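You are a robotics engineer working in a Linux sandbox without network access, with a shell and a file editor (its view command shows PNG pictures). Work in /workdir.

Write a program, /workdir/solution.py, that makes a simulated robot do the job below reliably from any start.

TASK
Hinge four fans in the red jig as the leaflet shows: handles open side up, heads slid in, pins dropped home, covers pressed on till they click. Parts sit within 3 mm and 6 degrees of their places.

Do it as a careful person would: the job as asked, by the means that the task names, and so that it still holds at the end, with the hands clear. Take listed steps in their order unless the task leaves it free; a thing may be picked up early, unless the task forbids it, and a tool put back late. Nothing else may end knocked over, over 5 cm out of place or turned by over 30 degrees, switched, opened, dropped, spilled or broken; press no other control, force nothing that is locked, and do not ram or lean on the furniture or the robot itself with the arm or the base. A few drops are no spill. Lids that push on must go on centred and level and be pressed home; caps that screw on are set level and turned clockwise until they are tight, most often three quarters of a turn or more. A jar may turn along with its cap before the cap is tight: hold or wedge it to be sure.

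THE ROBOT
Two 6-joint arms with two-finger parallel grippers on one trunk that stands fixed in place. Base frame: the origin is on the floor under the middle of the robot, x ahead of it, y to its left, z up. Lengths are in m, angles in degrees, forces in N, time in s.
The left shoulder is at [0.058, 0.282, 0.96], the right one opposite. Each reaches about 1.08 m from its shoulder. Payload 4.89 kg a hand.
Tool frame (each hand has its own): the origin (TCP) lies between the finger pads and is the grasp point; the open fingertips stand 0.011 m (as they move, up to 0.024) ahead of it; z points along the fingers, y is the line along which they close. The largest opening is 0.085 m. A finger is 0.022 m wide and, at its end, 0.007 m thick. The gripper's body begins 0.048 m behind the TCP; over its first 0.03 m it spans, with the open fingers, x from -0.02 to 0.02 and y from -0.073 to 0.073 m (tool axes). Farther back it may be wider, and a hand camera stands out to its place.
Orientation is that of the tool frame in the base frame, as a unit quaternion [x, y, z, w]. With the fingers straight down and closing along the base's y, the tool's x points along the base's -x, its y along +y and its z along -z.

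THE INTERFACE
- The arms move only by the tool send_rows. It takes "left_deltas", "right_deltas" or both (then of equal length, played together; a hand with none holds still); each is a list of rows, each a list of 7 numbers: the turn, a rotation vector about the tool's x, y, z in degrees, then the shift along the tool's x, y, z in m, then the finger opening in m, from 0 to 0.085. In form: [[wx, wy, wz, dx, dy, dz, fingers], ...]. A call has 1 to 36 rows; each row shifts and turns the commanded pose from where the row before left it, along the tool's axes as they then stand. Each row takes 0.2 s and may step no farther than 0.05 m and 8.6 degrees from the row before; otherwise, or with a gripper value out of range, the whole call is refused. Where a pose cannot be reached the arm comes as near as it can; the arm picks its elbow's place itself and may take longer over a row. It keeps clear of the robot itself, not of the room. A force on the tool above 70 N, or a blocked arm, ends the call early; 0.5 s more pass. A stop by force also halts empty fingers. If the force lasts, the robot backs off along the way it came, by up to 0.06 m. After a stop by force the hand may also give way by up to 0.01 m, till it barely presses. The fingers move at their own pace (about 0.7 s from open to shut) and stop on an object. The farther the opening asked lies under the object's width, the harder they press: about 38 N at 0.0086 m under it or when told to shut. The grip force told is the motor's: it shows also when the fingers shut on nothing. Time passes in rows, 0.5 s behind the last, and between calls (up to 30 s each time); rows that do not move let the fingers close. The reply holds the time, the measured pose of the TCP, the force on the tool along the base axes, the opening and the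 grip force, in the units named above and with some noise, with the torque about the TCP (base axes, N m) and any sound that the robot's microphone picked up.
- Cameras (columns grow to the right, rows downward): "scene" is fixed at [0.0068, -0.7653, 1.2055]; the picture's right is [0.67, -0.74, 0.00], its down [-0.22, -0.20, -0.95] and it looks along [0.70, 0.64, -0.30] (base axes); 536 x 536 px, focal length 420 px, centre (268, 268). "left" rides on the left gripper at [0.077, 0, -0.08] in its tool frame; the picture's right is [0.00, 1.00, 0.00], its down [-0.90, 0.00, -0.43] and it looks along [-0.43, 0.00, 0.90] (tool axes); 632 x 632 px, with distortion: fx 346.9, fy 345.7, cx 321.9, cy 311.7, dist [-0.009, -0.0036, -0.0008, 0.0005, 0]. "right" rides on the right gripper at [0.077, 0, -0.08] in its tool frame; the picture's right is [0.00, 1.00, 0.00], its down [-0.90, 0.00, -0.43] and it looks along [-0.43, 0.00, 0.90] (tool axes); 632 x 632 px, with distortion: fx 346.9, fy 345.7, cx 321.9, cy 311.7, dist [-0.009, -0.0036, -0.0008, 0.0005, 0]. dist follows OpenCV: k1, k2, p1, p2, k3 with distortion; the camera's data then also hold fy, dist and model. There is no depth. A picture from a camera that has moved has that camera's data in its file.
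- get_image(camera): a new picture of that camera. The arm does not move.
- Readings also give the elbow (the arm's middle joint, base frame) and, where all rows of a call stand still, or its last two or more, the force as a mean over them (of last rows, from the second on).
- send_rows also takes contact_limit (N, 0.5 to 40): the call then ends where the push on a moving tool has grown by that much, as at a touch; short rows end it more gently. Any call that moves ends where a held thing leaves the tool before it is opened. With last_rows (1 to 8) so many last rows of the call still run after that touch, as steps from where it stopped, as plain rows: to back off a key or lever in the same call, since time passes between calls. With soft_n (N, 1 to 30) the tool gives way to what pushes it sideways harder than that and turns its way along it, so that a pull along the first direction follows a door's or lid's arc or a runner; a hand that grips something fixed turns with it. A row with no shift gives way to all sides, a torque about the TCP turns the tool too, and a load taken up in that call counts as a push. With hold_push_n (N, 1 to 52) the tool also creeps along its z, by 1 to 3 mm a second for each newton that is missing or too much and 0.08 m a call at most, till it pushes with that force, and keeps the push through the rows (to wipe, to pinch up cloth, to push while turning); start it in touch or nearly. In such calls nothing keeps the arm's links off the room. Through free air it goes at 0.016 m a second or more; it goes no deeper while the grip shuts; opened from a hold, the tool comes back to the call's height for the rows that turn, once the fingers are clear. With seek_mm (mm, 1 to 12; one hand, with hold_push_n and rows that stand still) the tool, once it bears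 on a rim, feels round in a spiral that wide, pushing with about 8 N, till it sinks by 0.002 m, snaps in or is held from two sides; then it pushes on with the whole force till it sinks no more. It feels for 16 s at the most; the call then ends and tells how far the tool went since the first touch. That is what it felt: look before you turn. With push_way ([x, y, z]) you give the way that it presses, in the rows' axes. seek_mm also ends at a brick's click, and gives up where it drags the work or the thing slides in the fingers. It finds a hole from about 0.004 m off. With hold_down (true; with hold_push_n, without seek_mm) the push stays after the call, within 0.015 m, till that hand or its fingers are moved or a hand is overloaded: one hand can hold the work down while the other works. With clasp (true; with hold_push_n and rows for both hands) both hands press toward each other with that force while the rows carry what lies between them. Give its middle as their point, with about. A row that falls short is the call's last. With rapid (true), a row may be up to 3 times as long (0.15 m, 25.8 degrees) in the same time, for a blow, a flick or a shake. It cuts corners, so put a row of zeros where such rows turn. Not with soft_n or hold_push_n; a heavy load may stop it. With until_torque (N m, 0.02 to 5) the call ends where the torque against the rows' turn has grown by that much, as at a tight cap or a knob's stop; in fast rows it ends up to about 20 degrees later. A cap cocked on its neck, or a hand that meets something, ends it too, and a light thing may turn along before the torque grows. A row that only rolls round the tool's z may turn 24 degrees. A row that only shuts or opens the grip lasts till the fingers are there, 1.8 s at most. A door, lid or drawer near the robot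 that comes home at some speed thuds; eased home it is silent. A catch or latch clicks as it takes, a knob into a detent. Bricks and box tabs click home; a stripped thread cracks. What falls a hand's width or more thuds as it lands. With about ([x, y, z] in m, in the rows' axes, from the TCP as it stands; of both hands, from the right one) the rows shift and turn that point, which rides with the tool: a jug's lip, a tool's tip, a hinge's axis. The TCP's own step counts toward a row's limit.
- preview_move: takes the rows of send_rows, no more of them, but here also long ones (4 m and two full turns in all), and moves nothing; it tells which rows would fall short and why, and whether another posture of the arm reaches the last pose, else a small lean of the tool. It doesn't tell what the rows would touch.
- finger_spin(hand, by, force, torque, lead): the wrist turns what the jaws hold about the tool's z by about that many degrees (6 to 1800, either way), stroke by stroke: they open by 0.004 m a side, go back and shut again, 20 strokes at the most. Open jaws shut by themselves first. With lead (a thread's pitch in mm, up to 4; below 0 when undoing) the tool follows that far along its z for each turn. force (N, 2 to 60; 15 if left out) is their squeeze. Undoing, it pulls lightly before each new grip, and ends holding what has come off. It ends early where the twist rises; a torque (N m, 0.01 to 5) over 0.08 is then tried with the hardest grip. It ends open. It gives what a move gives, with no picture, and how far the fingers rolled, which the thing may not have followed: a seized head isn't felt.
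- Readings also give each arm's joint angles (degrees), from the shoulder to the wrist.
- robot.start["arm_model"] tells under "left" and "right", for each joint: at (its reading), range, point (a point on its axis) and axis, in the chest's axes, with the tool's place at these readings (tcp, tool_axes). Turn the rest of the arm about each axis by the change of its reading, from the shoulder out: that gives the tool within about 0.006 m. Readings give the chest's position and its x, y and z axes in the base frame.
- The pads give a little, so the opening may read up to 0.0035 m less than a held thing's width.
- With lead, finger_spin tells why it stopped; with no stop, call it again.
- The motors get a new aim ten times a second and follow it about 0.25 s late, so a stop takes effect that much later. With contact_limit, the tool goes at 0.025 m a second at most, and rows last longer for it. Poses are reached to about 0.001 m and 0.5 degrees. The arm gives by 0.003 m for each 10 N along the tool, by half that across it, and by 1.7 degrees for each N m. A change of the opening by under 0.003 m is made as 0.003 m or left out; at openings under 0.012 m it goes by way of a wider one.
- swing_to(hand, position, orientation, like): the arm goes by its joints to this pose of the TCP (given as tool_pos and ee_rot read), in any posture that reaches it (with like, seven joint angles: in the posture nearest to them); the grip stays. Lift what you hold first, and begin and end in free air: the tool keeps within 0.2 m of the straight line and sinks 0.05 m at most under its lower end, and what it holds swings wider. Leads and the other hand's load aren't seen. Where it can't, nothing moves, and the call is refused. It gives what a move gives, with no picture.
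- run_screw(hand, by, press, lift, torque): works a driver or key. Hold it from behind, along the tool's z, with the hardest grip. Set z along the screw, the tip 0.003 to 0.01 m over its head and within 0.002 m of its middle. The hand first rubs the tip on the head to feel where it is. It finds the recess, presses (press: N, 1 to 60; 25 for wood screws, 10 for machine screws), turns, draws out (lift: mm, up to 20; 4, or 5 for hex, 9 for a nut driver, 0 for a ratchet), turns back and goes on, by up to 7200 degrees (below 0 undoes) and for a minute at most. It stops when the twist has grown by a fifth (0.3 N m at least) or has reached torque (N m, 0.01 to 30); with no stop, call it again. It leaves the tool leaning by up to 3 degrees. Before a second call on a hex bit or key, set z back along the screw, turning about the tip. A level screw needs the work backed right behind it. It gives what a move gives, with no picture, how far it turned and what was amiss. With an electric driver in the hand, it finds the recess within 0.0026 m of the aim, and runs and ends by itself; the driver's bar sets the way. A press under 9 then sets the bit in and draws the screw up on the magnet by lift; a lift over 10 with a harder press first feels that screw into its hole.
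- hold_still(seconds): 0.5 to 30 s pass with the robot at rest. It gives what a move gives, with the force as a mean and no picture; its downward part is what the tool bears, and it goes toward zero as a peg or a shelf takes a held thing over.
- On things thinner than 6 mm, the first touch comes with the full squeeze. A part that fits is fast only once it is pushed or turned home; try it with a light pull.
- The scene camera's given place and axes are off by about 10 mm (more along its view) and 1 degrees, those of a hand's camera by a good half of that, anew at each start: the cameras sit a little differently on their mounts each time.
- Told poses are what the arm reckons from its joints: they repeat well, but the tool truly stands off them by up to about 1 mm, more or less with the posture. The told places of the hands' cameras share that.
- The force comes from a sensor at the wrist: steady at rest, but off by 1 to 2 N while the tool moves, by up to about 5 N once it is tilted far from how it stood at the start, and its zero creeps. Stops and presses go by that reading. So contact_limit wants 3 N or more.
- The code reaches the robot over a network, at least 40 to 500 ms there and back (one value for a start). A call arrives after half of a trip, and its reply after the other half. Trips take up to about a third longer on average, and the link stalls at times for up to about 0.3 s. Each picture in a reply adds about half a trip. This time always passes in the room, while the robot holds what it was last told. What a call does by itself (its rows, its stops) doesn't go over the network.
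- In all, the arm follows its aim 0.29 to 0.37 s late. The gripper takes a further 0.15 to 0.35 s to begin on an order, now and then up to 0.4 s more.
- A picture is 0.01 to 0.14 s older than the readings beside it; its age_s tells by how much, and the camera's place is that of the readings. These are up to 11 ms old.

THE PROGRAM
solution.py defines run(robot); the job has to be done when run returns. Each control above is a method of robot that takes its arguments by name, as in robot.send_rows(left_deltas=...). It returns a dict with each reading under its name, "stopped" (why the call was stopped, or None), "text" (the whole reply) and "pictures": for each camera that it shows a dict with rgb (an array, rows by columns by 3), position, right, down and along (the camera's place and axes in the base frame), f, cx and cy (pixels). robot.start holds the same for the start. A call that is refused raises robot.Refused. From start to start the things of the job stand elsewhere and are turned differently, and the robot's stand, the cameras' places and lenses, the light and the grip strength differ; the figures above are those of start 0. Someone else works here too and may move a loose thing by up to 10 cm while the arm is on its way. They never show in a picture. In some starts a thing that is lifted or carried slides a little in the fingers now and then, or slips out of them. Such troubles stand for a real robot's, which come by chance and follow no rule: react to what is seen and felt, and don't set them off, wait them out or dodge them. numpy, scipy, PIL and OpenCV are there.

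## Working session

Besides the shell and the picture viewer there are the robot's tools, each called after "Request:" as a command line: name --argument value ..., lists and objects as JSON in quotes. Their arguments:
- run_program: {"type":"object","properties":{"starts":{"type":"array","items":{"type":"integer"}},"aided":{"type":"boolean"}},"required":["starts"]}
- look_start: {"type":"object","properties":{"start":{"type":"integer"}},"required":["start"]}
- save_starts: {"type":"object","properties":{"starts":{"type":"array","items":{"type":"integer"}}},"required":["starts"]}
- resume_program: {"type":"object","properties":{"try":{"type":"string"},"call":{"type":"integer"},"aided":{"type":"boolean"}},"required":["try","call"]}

Start 0 reads:
t: 0.0
left_tool_pos: [0.5437, 0.2807, 1.0804]
left_ee_rot: [-0.001, 1.0, -0.001, 0.002]
left_ft_force: [0.0, 0.0, 0.0]
left_ft_torque: [0.0, 0.0, 0.0]
left_grip_width: 0.0852
left_grip_force: 0.0
left_joint angles: [0.6, -0.4, 0.0, 99.6, 99.4, 89.9, 0.7]
left_elbow: [0.0569, 0.4129, 1.385]
right_tool_pos: [0.5463, -0.1264, 1.0917]
right_ee_rot: [0.001, 1.0, 0.001, 0.001]
right_ft_force: [0.0, 0.0, 0.0]
right_ft_torque: [0.0, 0.0, 0.0]
right_grip_width: 0.0852
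right_grip_force: 0.0
right_joint angles: [17.5, 8.4, 0.0, 88.4, 97.0, 90.0, 17.6]
right_elbow: [0.117, -0.3952, 1.38]
chest position: [0.0001, 0.0001, 0.9601]
chest axes: [[1.0, -0.0002, 0.0], [0.0002, 1.0, 0.0], [0.0, 0.0, 1.0]]
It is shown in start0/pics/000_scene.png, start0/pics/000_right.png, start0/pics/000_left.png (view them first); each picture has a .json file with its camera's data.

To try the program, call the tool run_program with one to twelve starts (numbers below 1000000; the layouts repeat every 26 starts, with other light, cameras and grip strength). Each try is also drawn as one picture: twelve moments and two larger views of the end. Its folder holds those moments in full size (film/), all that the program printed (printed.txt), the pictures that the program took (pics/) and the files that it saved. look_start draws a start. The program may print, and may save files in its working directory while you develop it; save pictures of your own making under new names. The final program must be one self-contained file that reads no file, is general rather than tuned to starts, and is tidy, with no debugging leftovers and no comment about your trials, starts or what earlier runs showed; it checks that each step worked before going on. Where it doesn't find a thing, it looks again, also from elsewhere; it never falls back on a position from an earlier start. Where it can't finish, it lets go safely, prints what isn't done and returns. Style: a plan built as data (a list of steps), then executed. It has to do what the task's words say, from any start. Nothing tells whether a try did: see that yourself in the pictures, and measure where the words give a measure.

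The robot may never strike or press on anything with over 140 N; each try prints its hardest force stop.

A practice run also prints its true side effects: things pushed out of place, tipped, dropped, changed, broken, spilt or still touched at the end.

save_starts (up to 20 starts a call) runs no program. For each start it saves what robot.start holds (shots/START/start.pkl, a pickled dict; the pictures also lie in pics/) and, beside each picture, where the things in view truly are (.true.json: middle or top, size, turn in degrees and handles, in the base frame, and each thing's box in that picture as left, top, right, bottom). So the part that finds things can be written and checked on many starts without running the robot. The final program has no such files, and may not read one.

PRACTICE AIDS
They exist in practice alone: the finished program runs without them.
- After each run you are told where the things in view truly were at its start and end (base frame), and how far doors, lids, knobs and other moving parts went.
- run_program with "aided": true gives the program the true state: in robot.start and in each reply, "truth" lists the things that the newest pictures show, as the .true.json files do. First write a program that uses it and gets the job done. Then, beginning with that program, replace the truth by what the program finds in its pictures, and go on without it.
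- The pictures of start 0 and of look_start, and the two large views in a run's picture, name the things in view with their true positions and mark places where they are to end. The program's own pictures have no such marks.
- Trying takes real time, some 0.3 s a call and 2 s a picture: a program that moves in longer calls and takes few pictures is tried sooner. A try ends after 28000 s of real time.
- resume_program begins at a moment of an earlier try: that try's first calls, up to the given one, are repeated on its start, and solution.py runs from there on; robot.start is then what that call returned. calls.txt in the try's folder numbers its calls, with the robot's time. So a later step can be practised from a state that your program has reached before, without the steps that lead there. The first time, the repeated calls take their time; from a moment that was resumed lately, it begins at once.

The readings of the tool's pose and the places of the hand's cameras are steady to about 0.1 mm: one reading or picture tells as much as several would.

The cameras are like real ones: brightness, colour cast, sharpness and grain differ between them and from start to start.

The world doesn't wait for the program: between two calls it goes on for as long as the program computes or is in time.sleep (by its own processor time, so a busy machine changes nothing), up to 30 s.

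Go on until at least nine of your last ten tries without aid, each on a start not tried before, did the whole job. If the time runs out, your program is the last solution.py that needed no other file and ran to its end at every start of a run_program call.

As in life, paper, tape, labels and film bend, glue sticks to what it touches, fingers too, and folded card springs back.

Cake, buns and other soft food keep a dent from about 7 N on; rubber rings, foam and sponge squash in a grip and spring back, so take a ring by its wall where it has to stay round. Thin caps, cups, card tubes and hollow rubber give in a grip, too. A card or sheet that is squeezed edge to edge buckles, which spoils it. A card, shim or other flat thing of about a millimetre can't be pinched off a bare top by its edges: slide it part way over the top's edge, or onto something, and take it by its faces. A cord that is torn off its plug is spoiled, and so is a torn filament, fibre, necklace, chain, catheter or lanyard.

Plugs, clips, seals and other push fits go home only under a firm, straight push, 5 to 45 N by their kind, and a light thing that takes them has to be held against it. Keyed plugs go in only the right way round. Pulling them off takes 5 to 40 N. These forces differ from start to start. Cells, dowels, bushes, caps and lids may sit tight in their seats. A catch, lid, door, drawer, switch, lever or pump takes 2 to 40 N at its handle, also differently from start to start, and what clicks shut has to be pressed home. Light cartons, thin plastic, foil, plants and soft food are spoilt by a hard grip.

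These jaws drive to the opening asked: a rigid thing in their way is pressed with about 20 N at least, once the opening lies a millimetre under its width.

```bash
cd /workdir; ls -laR . | head -50; cat start0/pics/*.json; nproc; python3 -V
```

```text
.:
total 16
drwxr-xr-x  4 agent agent 4096 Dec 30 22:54 .
drwxr-xr-x 22 root  root  4096 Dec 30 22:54 ..
drwxr-xr-x  2 agent agent 4096 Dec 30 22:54 pics
drwxr-xr-x  3 agent agent 4096 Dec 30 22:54 start0

./pics:
total 8
drwxr-xr-x 2 agent agent 4096 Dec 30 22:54 .
drwxr-xr-x 4 agent agent 4096 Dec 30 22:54 ..

./start0:
total 12
drwxr-xr-x 3 agent agent 4096 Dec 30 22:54 .
drwxr-xr-x 4 agent agent 4096 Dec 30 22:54 ..
drwxr-xr-x 2 agent agent 4096 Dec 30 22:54 pics

./start0/pics:
total 1468
drwxr-xr-x 2 agent agent   4096 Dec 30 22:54 .
drwxr-xr-x 3 agent agent   4096 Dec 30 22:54 ..
-rw-r--r-- 1 agent agent    275 Jan  1  1970 000_left.json
-rw-r--r-- 1 agent agent 558857 Jan  1  1970 000_left.png
-rw-r--r-- 1 agent agent    273 Jan  1  1970 000_right.json
-rw-r--r-- 1 agent agent 471140 Jan  1  1970 000_right.png
-rw-r--r-- 1 agent agent    199 Jan  1  1970 000_scene.json
-rw-r--r-- 1 agent agent 442544 Jan  1  1970 000_scene.png
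{"position": [0.4664, 0.2807, 1.1597], "right": [-0.001, 1.0, -0.0017], "down": [0.9015, 0.0017, 0.4329], "along": [0.4329, -0.0011, -0.9015], "f": 346.9, "cx": 321.9, "cy": 311.7, "fy": 345.7, "dist": [-0.009, -0.0036, -0.0008, 0.0005, 0], "model": "radial", "age_s": 0.117}{"position": [0.4695, -0.1261, 1.1715], "right": [0.0024, 1.0, 0.0015], "down": [0.902, -0.0029, 0.4318], "along": [0.4318, 0.0003, -0.902], "f": 346.9, "cx": 321.9, "cy": 311.7, "fy": 345.7, "dist": [-0.009, -0.0036, -0.0008, 0.0005, 0], "model": "radial", "age_s": 0.104}{"position": [0.0068, -0.7653, 1.2055], "right": [0.6738, -0.7389, 0.0], "down": [-0.2225, -0.2029, -0.9536], "along": [0.7046, 0.6425, -0.3011], "f": 419.8, "cx": 268.0, "cy": 268.0, "age_s": 0.093}2
Python 3.13.15
```

View /workdir/start0/pics/000_scene.png

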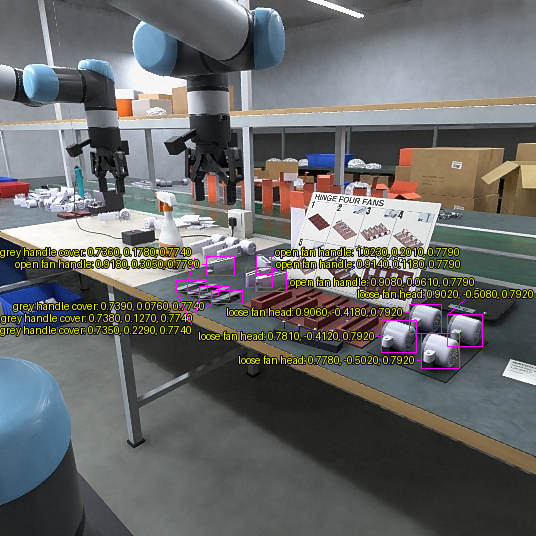

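View /workdir/start0/pics/000_right.png

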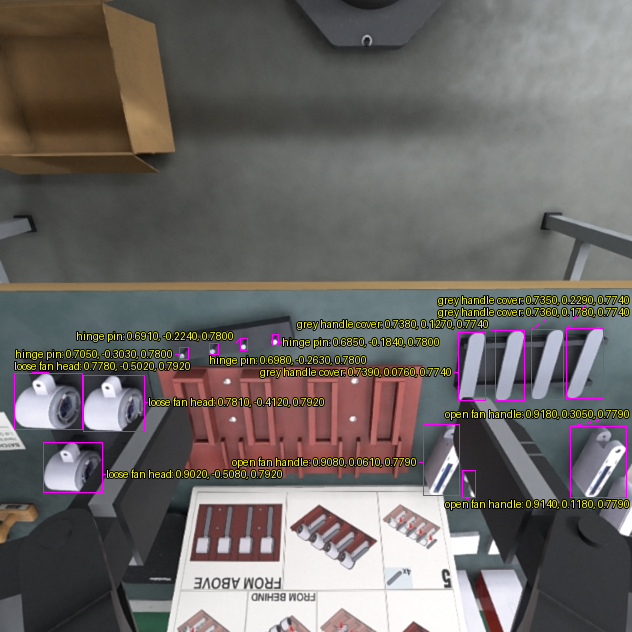

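View /workdir/start0/pics/000_left.png

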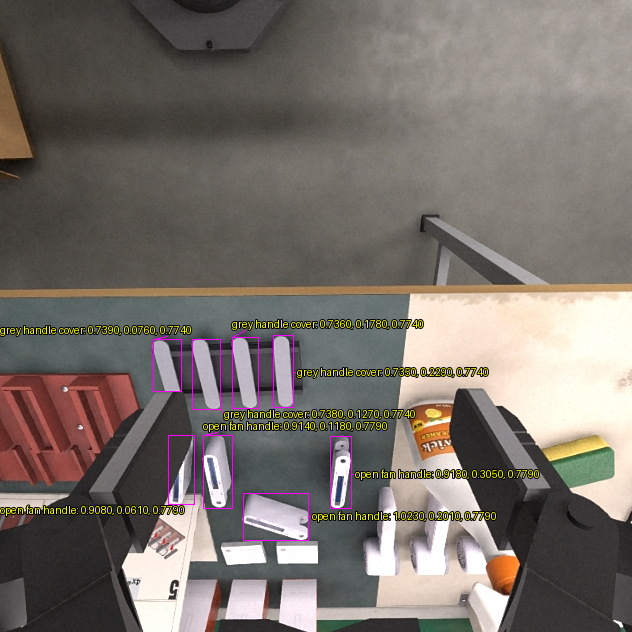

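Request:
save_starts --starts '[0,1,2,3,4,5,6,7,8,9,10,11,12]'

```text
shots/0: start.pkl, pics/000_scene.true.json, pics/000_right.true.json, pics/000_left.true.json
shots/1: start.pkl, pics/000_scene.true.json, pics/000_right.true.json, pics/000_left.true.json
shots/2: start.pkl, pics/000_scene.true.json, pics/000_right.true.json, pics/000_left.true.json
shots/3: start.pkl, pics/000_scene.true.json, pics/000_right.true.json, pics/000_left.true.json
shots/4: start.pkl, pics/000_scene.true.json, pics/000_right.true.json, pics/000_left.true.json
shots/5: start.pkl, pics/000_scene.true.json, pics/000_right.true.json, pics/000_left.true.json
shots/6: start.pkl, pics/000_scene.true.json, pics/000_right.true.json, pics/000_left.true.json
shots/7: start.pkl, pics/000_scene.true.json, pics/000_right.true.json, pics/000_left.true.json
shots/8: start.pkl, pics/000_scene.true.json, pics/000_right.true.json, pics/000_left.true.json
shots/9: start.pkl, pics/000_scene.true.json, pics/000_right.true.json, pics/000_left.true.json
shots/10: start.pkl, pics/000_scene.true.json, pics/000_right.true.json, pics/000_left.true.json
shots/11: start.pkl, pics/000_scene.true.json, pics/000_right.true.json, pics/000_left.true.json
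shots/12: start.pkl, pics/000_scene.true.json, pics/000_right.true.json, pics/000_left.true.json
```

Request:
look_start --start 1

```text
t: 0.0
left_tool_pos: [0.53, 0.3354, 1.0627]
left_ee_rot: [0.0, 1.0, -0.001, -0.002]
left_ft_force: [0.0, 0.0, 0.0]
left_ft_torque: [0.0, 0.0, 0.0]
left_grip_width: 0.0852
left_grip_force: 0.0
left_joint angles: [-6.2, -3.4, 0.0, 105.0, 101.5, 89.9, -6.2]
left_elbow: [0.0358, 0.4102, 1.3841]
right_tool_pos: [0.5909, -0.2218, 1.1065]
right_ee_rot: [0.0, 1.0, 0.0, 0.0]
right_ft_force: [0.0, 0.0, 0.0]
right_ft_torque: [0.0, 0.0, 0.0]
right_grip_width: 0.0852
right_grip_force: 0.1
right_joint angles: [6.8, 8.1, 0.0, 86.6, 94.7, 90.0, 6.8]
right_elbow: [0.1191, -0.406, 1.3811]
chest position: [-0.0002, 0.0, 0.9599]
chest axes: [[1.0, -0.0002, 0.0], [0.0002, 1.0, 0.0], [0.0, 0.0, 1.0]]
pictures: runs/002_start1/pics/000_scene.png, runs/002_start1/pics/000_right.png, runs/002_start1/pics/000_left.png
```

```bash
cd /workdir; cat shots/0/pics/000_right.true.json; echo; cat shots/0/pics/000_scene.true.json; python3 -c "
import pickle
d=pickle.load(open('shots/0/start.pkl','rb'))
for k,v in d.items():
    if k!='pictures': print(k,v)
for k,v in d['pictures'].items():
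    print(k,{a:(b if a!='rgb' else b.shape) for a,b in v.items()})
"
```

```text
{"time_s": 0.0, "things": [{"name": "open fan handle", "centre": [0.908, 0.061, 0.779], "size": [0.113, 0.021, 0.039], "yaw": 168.0, "tilt": 0, "foot_top_z": [0.76, 0.799], "box": [423, 424, 459, 495]}, {"name": "loose fan head", "centre": [0.781, -0.412, 0.792], "size": [0.078, 0.055, 0.056], "yaw": -2.0, "tilt": 0, "foot_top_z": [0.764, 0.82], "box": [83, 375, 144, 431]}, {"name": "hinge pin", "centre": [0.685, -0.184, 0.78], "size": [0.007, 0.007, 0.032], "yaw": -80.0, "tilt": 0, "foot_top_z": [0.764, 0.796], "box": [272, 334, 278, 345]}, {"name": "open fan handle", "centre": [0.914, 0.118, 0.779], "size": [0.113, 0.021, 0.039], "yaw": 0.0, "tilt": 0, "foot_top_z": [0.76, 0.799], "box": [462, 470, 475, 497]}, {"name": "loose fan head", "centre": [0.906, -0.418, 0.792], "size": [0.078, 0.055, 0.056], "yaw": -2.0, "tilt": 0, "foot_top_z": [0.764, 0.82]}, {"name": "hinge pin", "centre": [0.691, -0.224, 0.78], "size": [0.007, 0.007, 0.032], "yaw": -80.0, "tilt": 0, "foot_top_z": [0.764, 0.796], "box": [240, 338, 247, 350]}, {"name": "open fan handle", "centre": [1.023, 0.201, 0.779], "size": [0.113, 0.021, 0.039], "yaw": 62.0, "tilt": 0, "foot_top_z": [0.76, 0.799]}, {"name": "loose fan head", "centre": [0.778, -0.502, 0.792], "size": [0.078, 0.055, 0.056], "yaw": -2.0, "tilt": 0, "foot_top_z": [0.764, 0.82], "box": [14, 373, 82, 429]}, {"name": "hinge pin", "centre": [0.698, -0.263, 0.78], "size": [0.007, 0.007, 0.032], "yaw": -80.0, "tilt": 0, "foot_top_z": [0.764, 0.796], "box": [209, 343, 218, 354]}, {"name": "open fan handle", "centre": [0.918, 0.305, 0.779], "size": [0.113, 0.021, 0.039], "yaw": 175.0, "tilt": 0, "foot_top_z": [0.76, 0.799], "box": [570, 426, 626, 497]}, {"name": "loose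 fan head", "centre": [0.902, -0.508, 0.792], "size": [0.078, 0.055, 0.056], "yaw": -2.0, "tilt": 0, "foot_top_z": [0.764, 0.82], "box": [43, 442, 102, 492]}, {"name": "hinge pin", "centre": [0.705, -0.303, 0.78], "size": [0.007, 0.007, 0.032], "yaw": -80.0, "tilt": 0, "foot_top_z": [0.764, 0.796], "box": [179, 347, 188, 359]}, {"name": "grey handle cover", "centre": [0.739, 0.076, 0.774], "size": [0.113, 0.021, 0.006], "yaw": 2.0, "tilt": 0, "foot_top_z": [0.771, 0.777], "box": [458, 332, 485, 400]}, {"name": "grey handle cover", "centre": [0.738, 0.127, 0.774], "size": [0.113, 0.021, 0.006], "yaw": 2.0, "tilt": 0, "foot_top_z": [0.771, 0.777], "box": [495, 330, 524, 400]}, {"name": "grey handle cover", "centre": [0.736, 0.178, 0.774], "size": [0.113, 0.021, 0.006], "yaw": 2.0, "tilt": 0, "foot_top_z": [0.771, 0.777], "box": [531, 329, 563, 399]}, {"name": "grey handle cover", "centre": [0.735, 0.229, 0.774], "size": [0.113, 0.021, 0.006], "yaw": 1.0, "tilt": 0, "foot_top_z": [0.771, 0.777], "box": [566, 328, 603, 398]}]}
{"time_s": 0.0, "things": [{"name": "open fan handle", "centre": [0.908, 0.061, 0.779], "size": [0.113, 0.021, 0.039], "yaw": 168.0, "tilt": 0, "foot_top_z": [0.76, 0.799], "box": [255, 271, 286, 291]}, {"name": "loose fan head", "centre": [0.781, -0.412, 0.792], "size": [0.078, 0.055, 0.056], "yaw": -2.0, "tilt": 0, "foot_top_z": [0.764, 0.82], "box": [381, 320, 416, 352]}, {"name": "hinge pin", "centre": [0.685, -0.184, 0.78], "size": [0.007, 0.007, 0.032], "yaw": -80.0, "tilt": 0, "foot_top_z": [0.764, 0.796]}, {"name": "open fan handle", "centre": [0.914, 0.118, 0.779], "size": [0.113, 0.021, 0.039], "yaw": 0.0, "tilt": 0, "foot_top_z": [0.76, 0.799], "box": [245, 267, 272, 287]}, {"name": "loose fan head", "centre": [0.906, -0.418, 0.792], "size":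 [0.078, 0.055, 0.056], "yaw": -2.0, "tilt": 0, "foot_top_z": [0.764, 0.82], "box": [409, 304, 441, 333]}, {"name": "hinge pin", "centre": [0.691, -0.224, 0.78], "size": [0.007, 0.007, 0.032], "yaw": -80.0, "tilt": 0, "foot_top_z": [0.764, 0.796]}, {"name": "open fan handle", "centre": [1.023, 0.201, 0.779], "size": [0.113, 0.021, 0.039], "yaw": 62.0, "tilt": 0, "foot_top_z": [0.76, 0.799], "box": [256, 255, 271, 274]}, {"name": "loose fan head", "centre": [0.778, -0.502, 0.792], "size": [0.078, 0.055, 0.056], "yaw": -2.0, "tilt": 0, "foot_top_z": [0.764, 0.82], "box": [421, 333, 459, 368]}, {"name": "hinge pin", "centre": [0.698, -0.263, 0.78], "size": [0.007, 0.007, 0.032], "yaw": -80.0, "tilt": 0, "foot_top_z": [0.764, 0.796]}, {"name": "open fan handle", "centre": [0.918, 0.305, 0.779], "size": [0.113, 0.021, 0.039], "yaw": 175.0, "tilt": 0, "foot_top_z": [0.76, 0.799], "box": [206, 256, 234, 275]}, {"name": "loose fan head", "centre": [0.902, -0.508, 0.792], "size": [0.078, 0.055, 0.056], "yaw": -2.0, "tilt": 0, "foot_top_z": [0.764, 0.82], "box": [447, 314, 482, 346]}, {"name": "hinge pin", "centre": [0.705, -0.303, 0.78], "size": [0.007, 0.007, 0.032], "yaw": -80.0, "tilt": 0, "foot_top_z": [0.764, 0.796]}, {"name": "grey handle cover", "centre": [0.739, 0.076, 0.774], "size": [0.113, 0.021, 0.006], "yaw": 2.0, "tilt": 0, "foot_top_z": [0.771, 0.777], "box": [211, 290, 242, 303]}, {"name": "grey handle cover", "centre": [0.738, 0.127, 0.774], "size": [0.113, 0.021, 0.006], "yaw": 2.0, "tilt": 0, "foot_top_z": [0.771, 0.777], "box": [199, 286, 229, 299]}, {"name": "grey handle cover", "centre": [0.736, 0.178, 0.774], "size": [0.113, 0.021, 0.006], "yaw": 2.0, "tilt": 0, "foot_top_z": [0.771, 0.777], "box": [187, 283, 218, 295]}, {"name": "grey handle cover", "centre":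 [0.735, 0.229, 0.774], "size": [0.113, 0.021, 0.006], "yaw": 1.0, "tilt": 0, "foot_top_z": [0.771, 0.777], "box": [176, 280, 207, 291]}]}stopped None
text t: 0.0
left_tool_pos: [0.5437, 0.2807, 1.0804]
left_ee_rot: [-0.001, 1.0, -0.001, 0.002]
left_ft_force: [0.0, 0.0, 0.0]
left_ft_torque: [0.0, 0.0, 0.0]
left_grip_width: 0.0852
left_grip_force: 0.0
left_joint angles: [0.6, -0.4, 0.0, 99.6, 99.4, 89.9, 0.7]
left_elbow: [0.0569, 0.4129, 1.385]
right_tool_pos: [0.5463, -0.1264, 1.0917]
right_ee_rot: [0.001, 1.0, 0.001, 0.001]
right_ft_force: [0.0, 0.0, 0.0]
right_ft_torque: [0.0, 0.0, 0.0]
right_grip_width: 0.0852
right_grip_force: 0.0
right_joint angles: [17.5, 8.4, 0.0, 88.4, 97.0, 90.0, 17.6]
right_elbow: [0.117, -0.3952, 1.38]
chest position: [0.0001, 0.0001, 0.9601]
chest axes: [[1.0, -0.0002, 0.0], [0.0002, 1.0, 0.0], [0.0, 0.0, 1.0]]
t 0.0
left_tool_pos [0.5437, 0.2807, 1.0804]
left_ee_rot [-0.001, 1.0, -0.001, 0.002]
left_ft_force [0.0, 0.0, 0.0]
left_ft_torque [0.0, 0.0, 0.0]
left_grip_width 0.0852
left_grip_force 0.0
left_joint angles [0.6, -0.4, 0.0, 99.6, 99.4, 89.9, 0.7]
left_elbow [0.0569, 0.4129, 1.385]
right_tool_pos [0.5463, -0.1264, 1.0917]
right_ee_rot [0.001, 1.0, 0.001, 0.001]
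right_ft_force [0.0, 0.0, 0.0]
right_ft_torque [0.0, 0.0, 0.0]
right_grip_width 0.0852
right_grip_force 0.0
right_joint angles [17.5, 8.4, 0.0, 88.4, 97.0, 90.0, 17.6]
right_elbow [0.117, -0.3952, 1.38]
chest position [0.0001, 0.0001, 0.9601]
chest axes [[1.0, -0.0002, 0.0], [0.0002, 1.0, 0.0], [0.0, 0.0, 1.0]]
arm_model {'left': {'at': [0.56, -0.38, 0.0, 99.59, 99.39, 89.89, 0.67], 'range': [[-170.0, 170.0], [-95.0, 112.0], [0.0, 0.0], [2.0, 164.0], [-66.0, 273.0], [-170.0, 170.0], [-175.0, 175.0]], 'point': [[0.06, 0.42, 0.0], [0.0587, 0.282, 0.0], [0.0587, 0.282, 0.0], [0.0571, 0.413, 0.425], [0.4441, 0.4092, 0.3622], [0.4428, 0.2823, 0.3622], [0.5431, 0.2811, 0.2625]], 'axis': [[0.0, 0.0, -1.0], [0.0098, 1.0, 0.0], [0.0, 0.0, 0.0], [0.0098, 1.0, 0.0], [-0.0098, -1.0, 0.0], [0.9999, -0.0098, 0.0031], [-0.0031, 0.002, 1.0]], 'slides': [False, False, False, False, False, False, False], 'tcp': [0.5436, 0.2808, 0.1205], 'tool_axes': [[-1.0, -0.0019, -0.0031], [-0.0019, 1.0, -0.002], [0.0031, -0.002, -1.0]]}, 'right': {'at': [17.46, 8.43, 0.0, 88.41, 96.98, 89.96, 17.57], 'range': [[-170.0, 170.0], [-95.0, 112.0], [0.0, 0.0], [2.0, 164.0], [-66.0, 273.0], [-170.0, 170.0], [-175.0, 175.0]], 'point': [[0.06, -0.42, 0.0], [0.0186, -0.2884, 0.0], [0.0186, -0.2884, 0.0], [0.1173, -0.3946, 0.4204], [0.4886, -0.2779, 0.3737], [0.4505, -0.1567, 0.3737], [0.5461, -0.1266, 0.2739]], 'axis': [[0.0, 0.0, 1.0], [-0.3, 0.9539, 0.0], [0.0, 0.0, 0.0], [-0.3, 0.9539, 0.0], [0.3, -0.9539, 0.0], [-0.9539, -0.3, -0.0024], [0.0021, 0.0013, -1.0]], 'slides': [False, False, False, False, False, False, False], 'tcp': [0.5464, -0.1264, 0.1319], 'tool_axes': [[-1.0, 0.002, -0.0021], [0.002, 1.0, 0.0013], [0.0021, 0.0013, -1.0]]}}
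scene {'position': array([ 0.0068, -0.7653,  1.2055]), 'right': array([ 0.6738, -0.7389,  0.    ]), 'down': array([-0.2225, -0.2029, -0.9536]), 'along': array([ 0.7046,  0.6425, -0.3011]), 'f': 419.8, 'cx': 268.0, 'cy': 268.0, 'age_s': 0.093, 'rgb': (536, 536, 3)}
right {'position': array([ 0.4695, -0.1261,  1.1715]), 'right': array([0.0024, 1.    , 0.0015]), 'down': array([ 0.902 , -0.0029,  0.4318]), 'along': array([ 4.318e-01,  3.000e-04, -9.020e-01]), 'f': 346.9, 'cx': 321.9, 'cy': 311.7, 'fy': 345.7, 'dist': array([-0.009 , -0.0036, -0.0008,  0.0005,  0.    ]), 'model': 'radial', 'age_s': 0.104, 'rgb': (632, 632, 3)}
left {'position': array([0.4664, 0.2807, 1.1597]), 'right': array([-0.001 ,  1.    , -0.0017]), 'down': array([0.9015, 0.0017, 0.4329]), 'along': array([ 0.4329, -0.0011, -0.9015]), 'f': 346.9, 'cx': 321.9, 'cy': 311.7, 'fy': 345.7, 'dist': array([-0.009 , -0.0036, -0.0008,  0.0005,  0.    ]), 'model': 'radial', 'age_s': 0.117, 'rgb': (632, 632, 3)}
```

View /workdir/runs/002_start1/pics/000_scene.png

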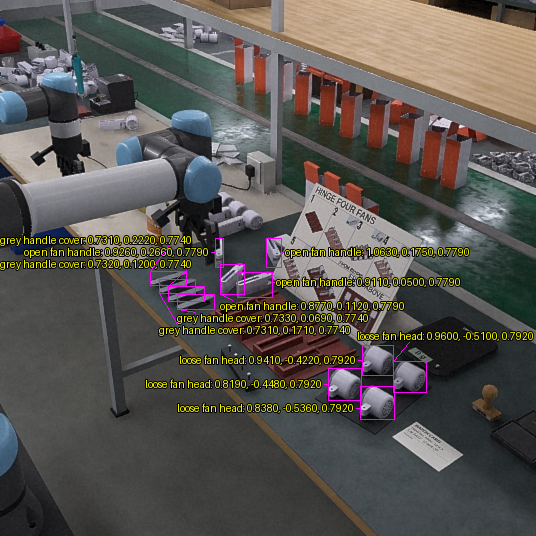

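View /workdir/runs/002_start1/pics/000_right.png

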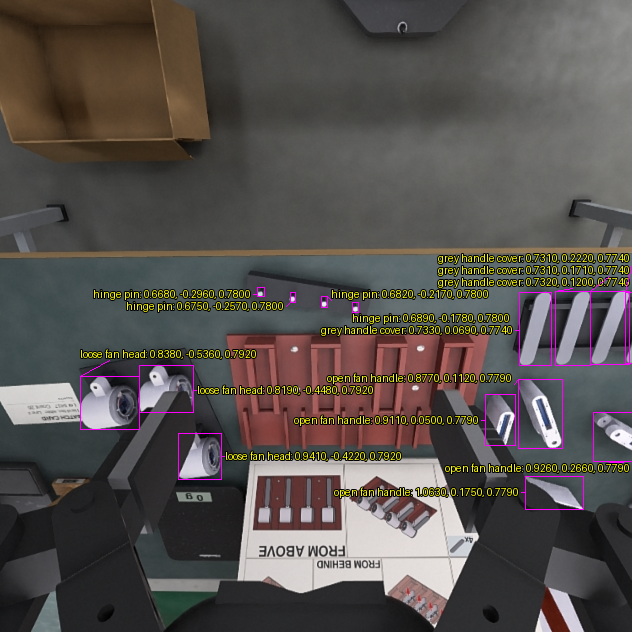

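Request:
save_starts --starts '[13,14,15,16,17,18,19,20,21,22,23,24,25]'

```text
shots/13: start.pkl, pics/000_scene.true.json, pics/000_right.true.json, pics/000_left.true.json
shots/14: start.pkl, pics/000_scene.true.json, pics/000_right.true.json, pics/000_left.true.json
shots/15: start.pkl, pics/000_scene.true.json, pics/000_right.true.json, pics/000_left.true.json
shots/16: start.pkl, pics/000_scene.true.json, pics/000_right.true.json, pics/000_left.true.json
shots/17: start.pkl, pics/000_scene.true.json, pics/000_right.true.json, pics/000_left.true.json
shots/18: start.pkl, pics/000_scene.true.json, pics/000_right.true.json, pics/000_left.true.json
shots/19: start.pkl, pics/000_scene.true.json, pics/000_right.true.json, pics/000_left.true.json
shots/20: start.pkl, pics/000_scene.true.json, pics/000_right.true.json, pics/000_left.true.json
shots/21: start.pkl, pics/000_scene.true.json, pics/000_right.true.json, pics/000_left.true.json
shots/22: start.pkl, pics/000_scene.true.json, pics/000_right.true.json, pics/000_left.true.json
shots/23: start.pkl, pics/000_scene.true.json, pics/000_right.true.json, pics/000_left.true.json
shots/24: start.pkl, pics/000_scene.true.json, pics/000_right.true.json, pics/000_left.true.json
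shots/25: start.pkl, pics/000_scene.true.json, pics/000_right.true.json, pics/000_left.true.json
```

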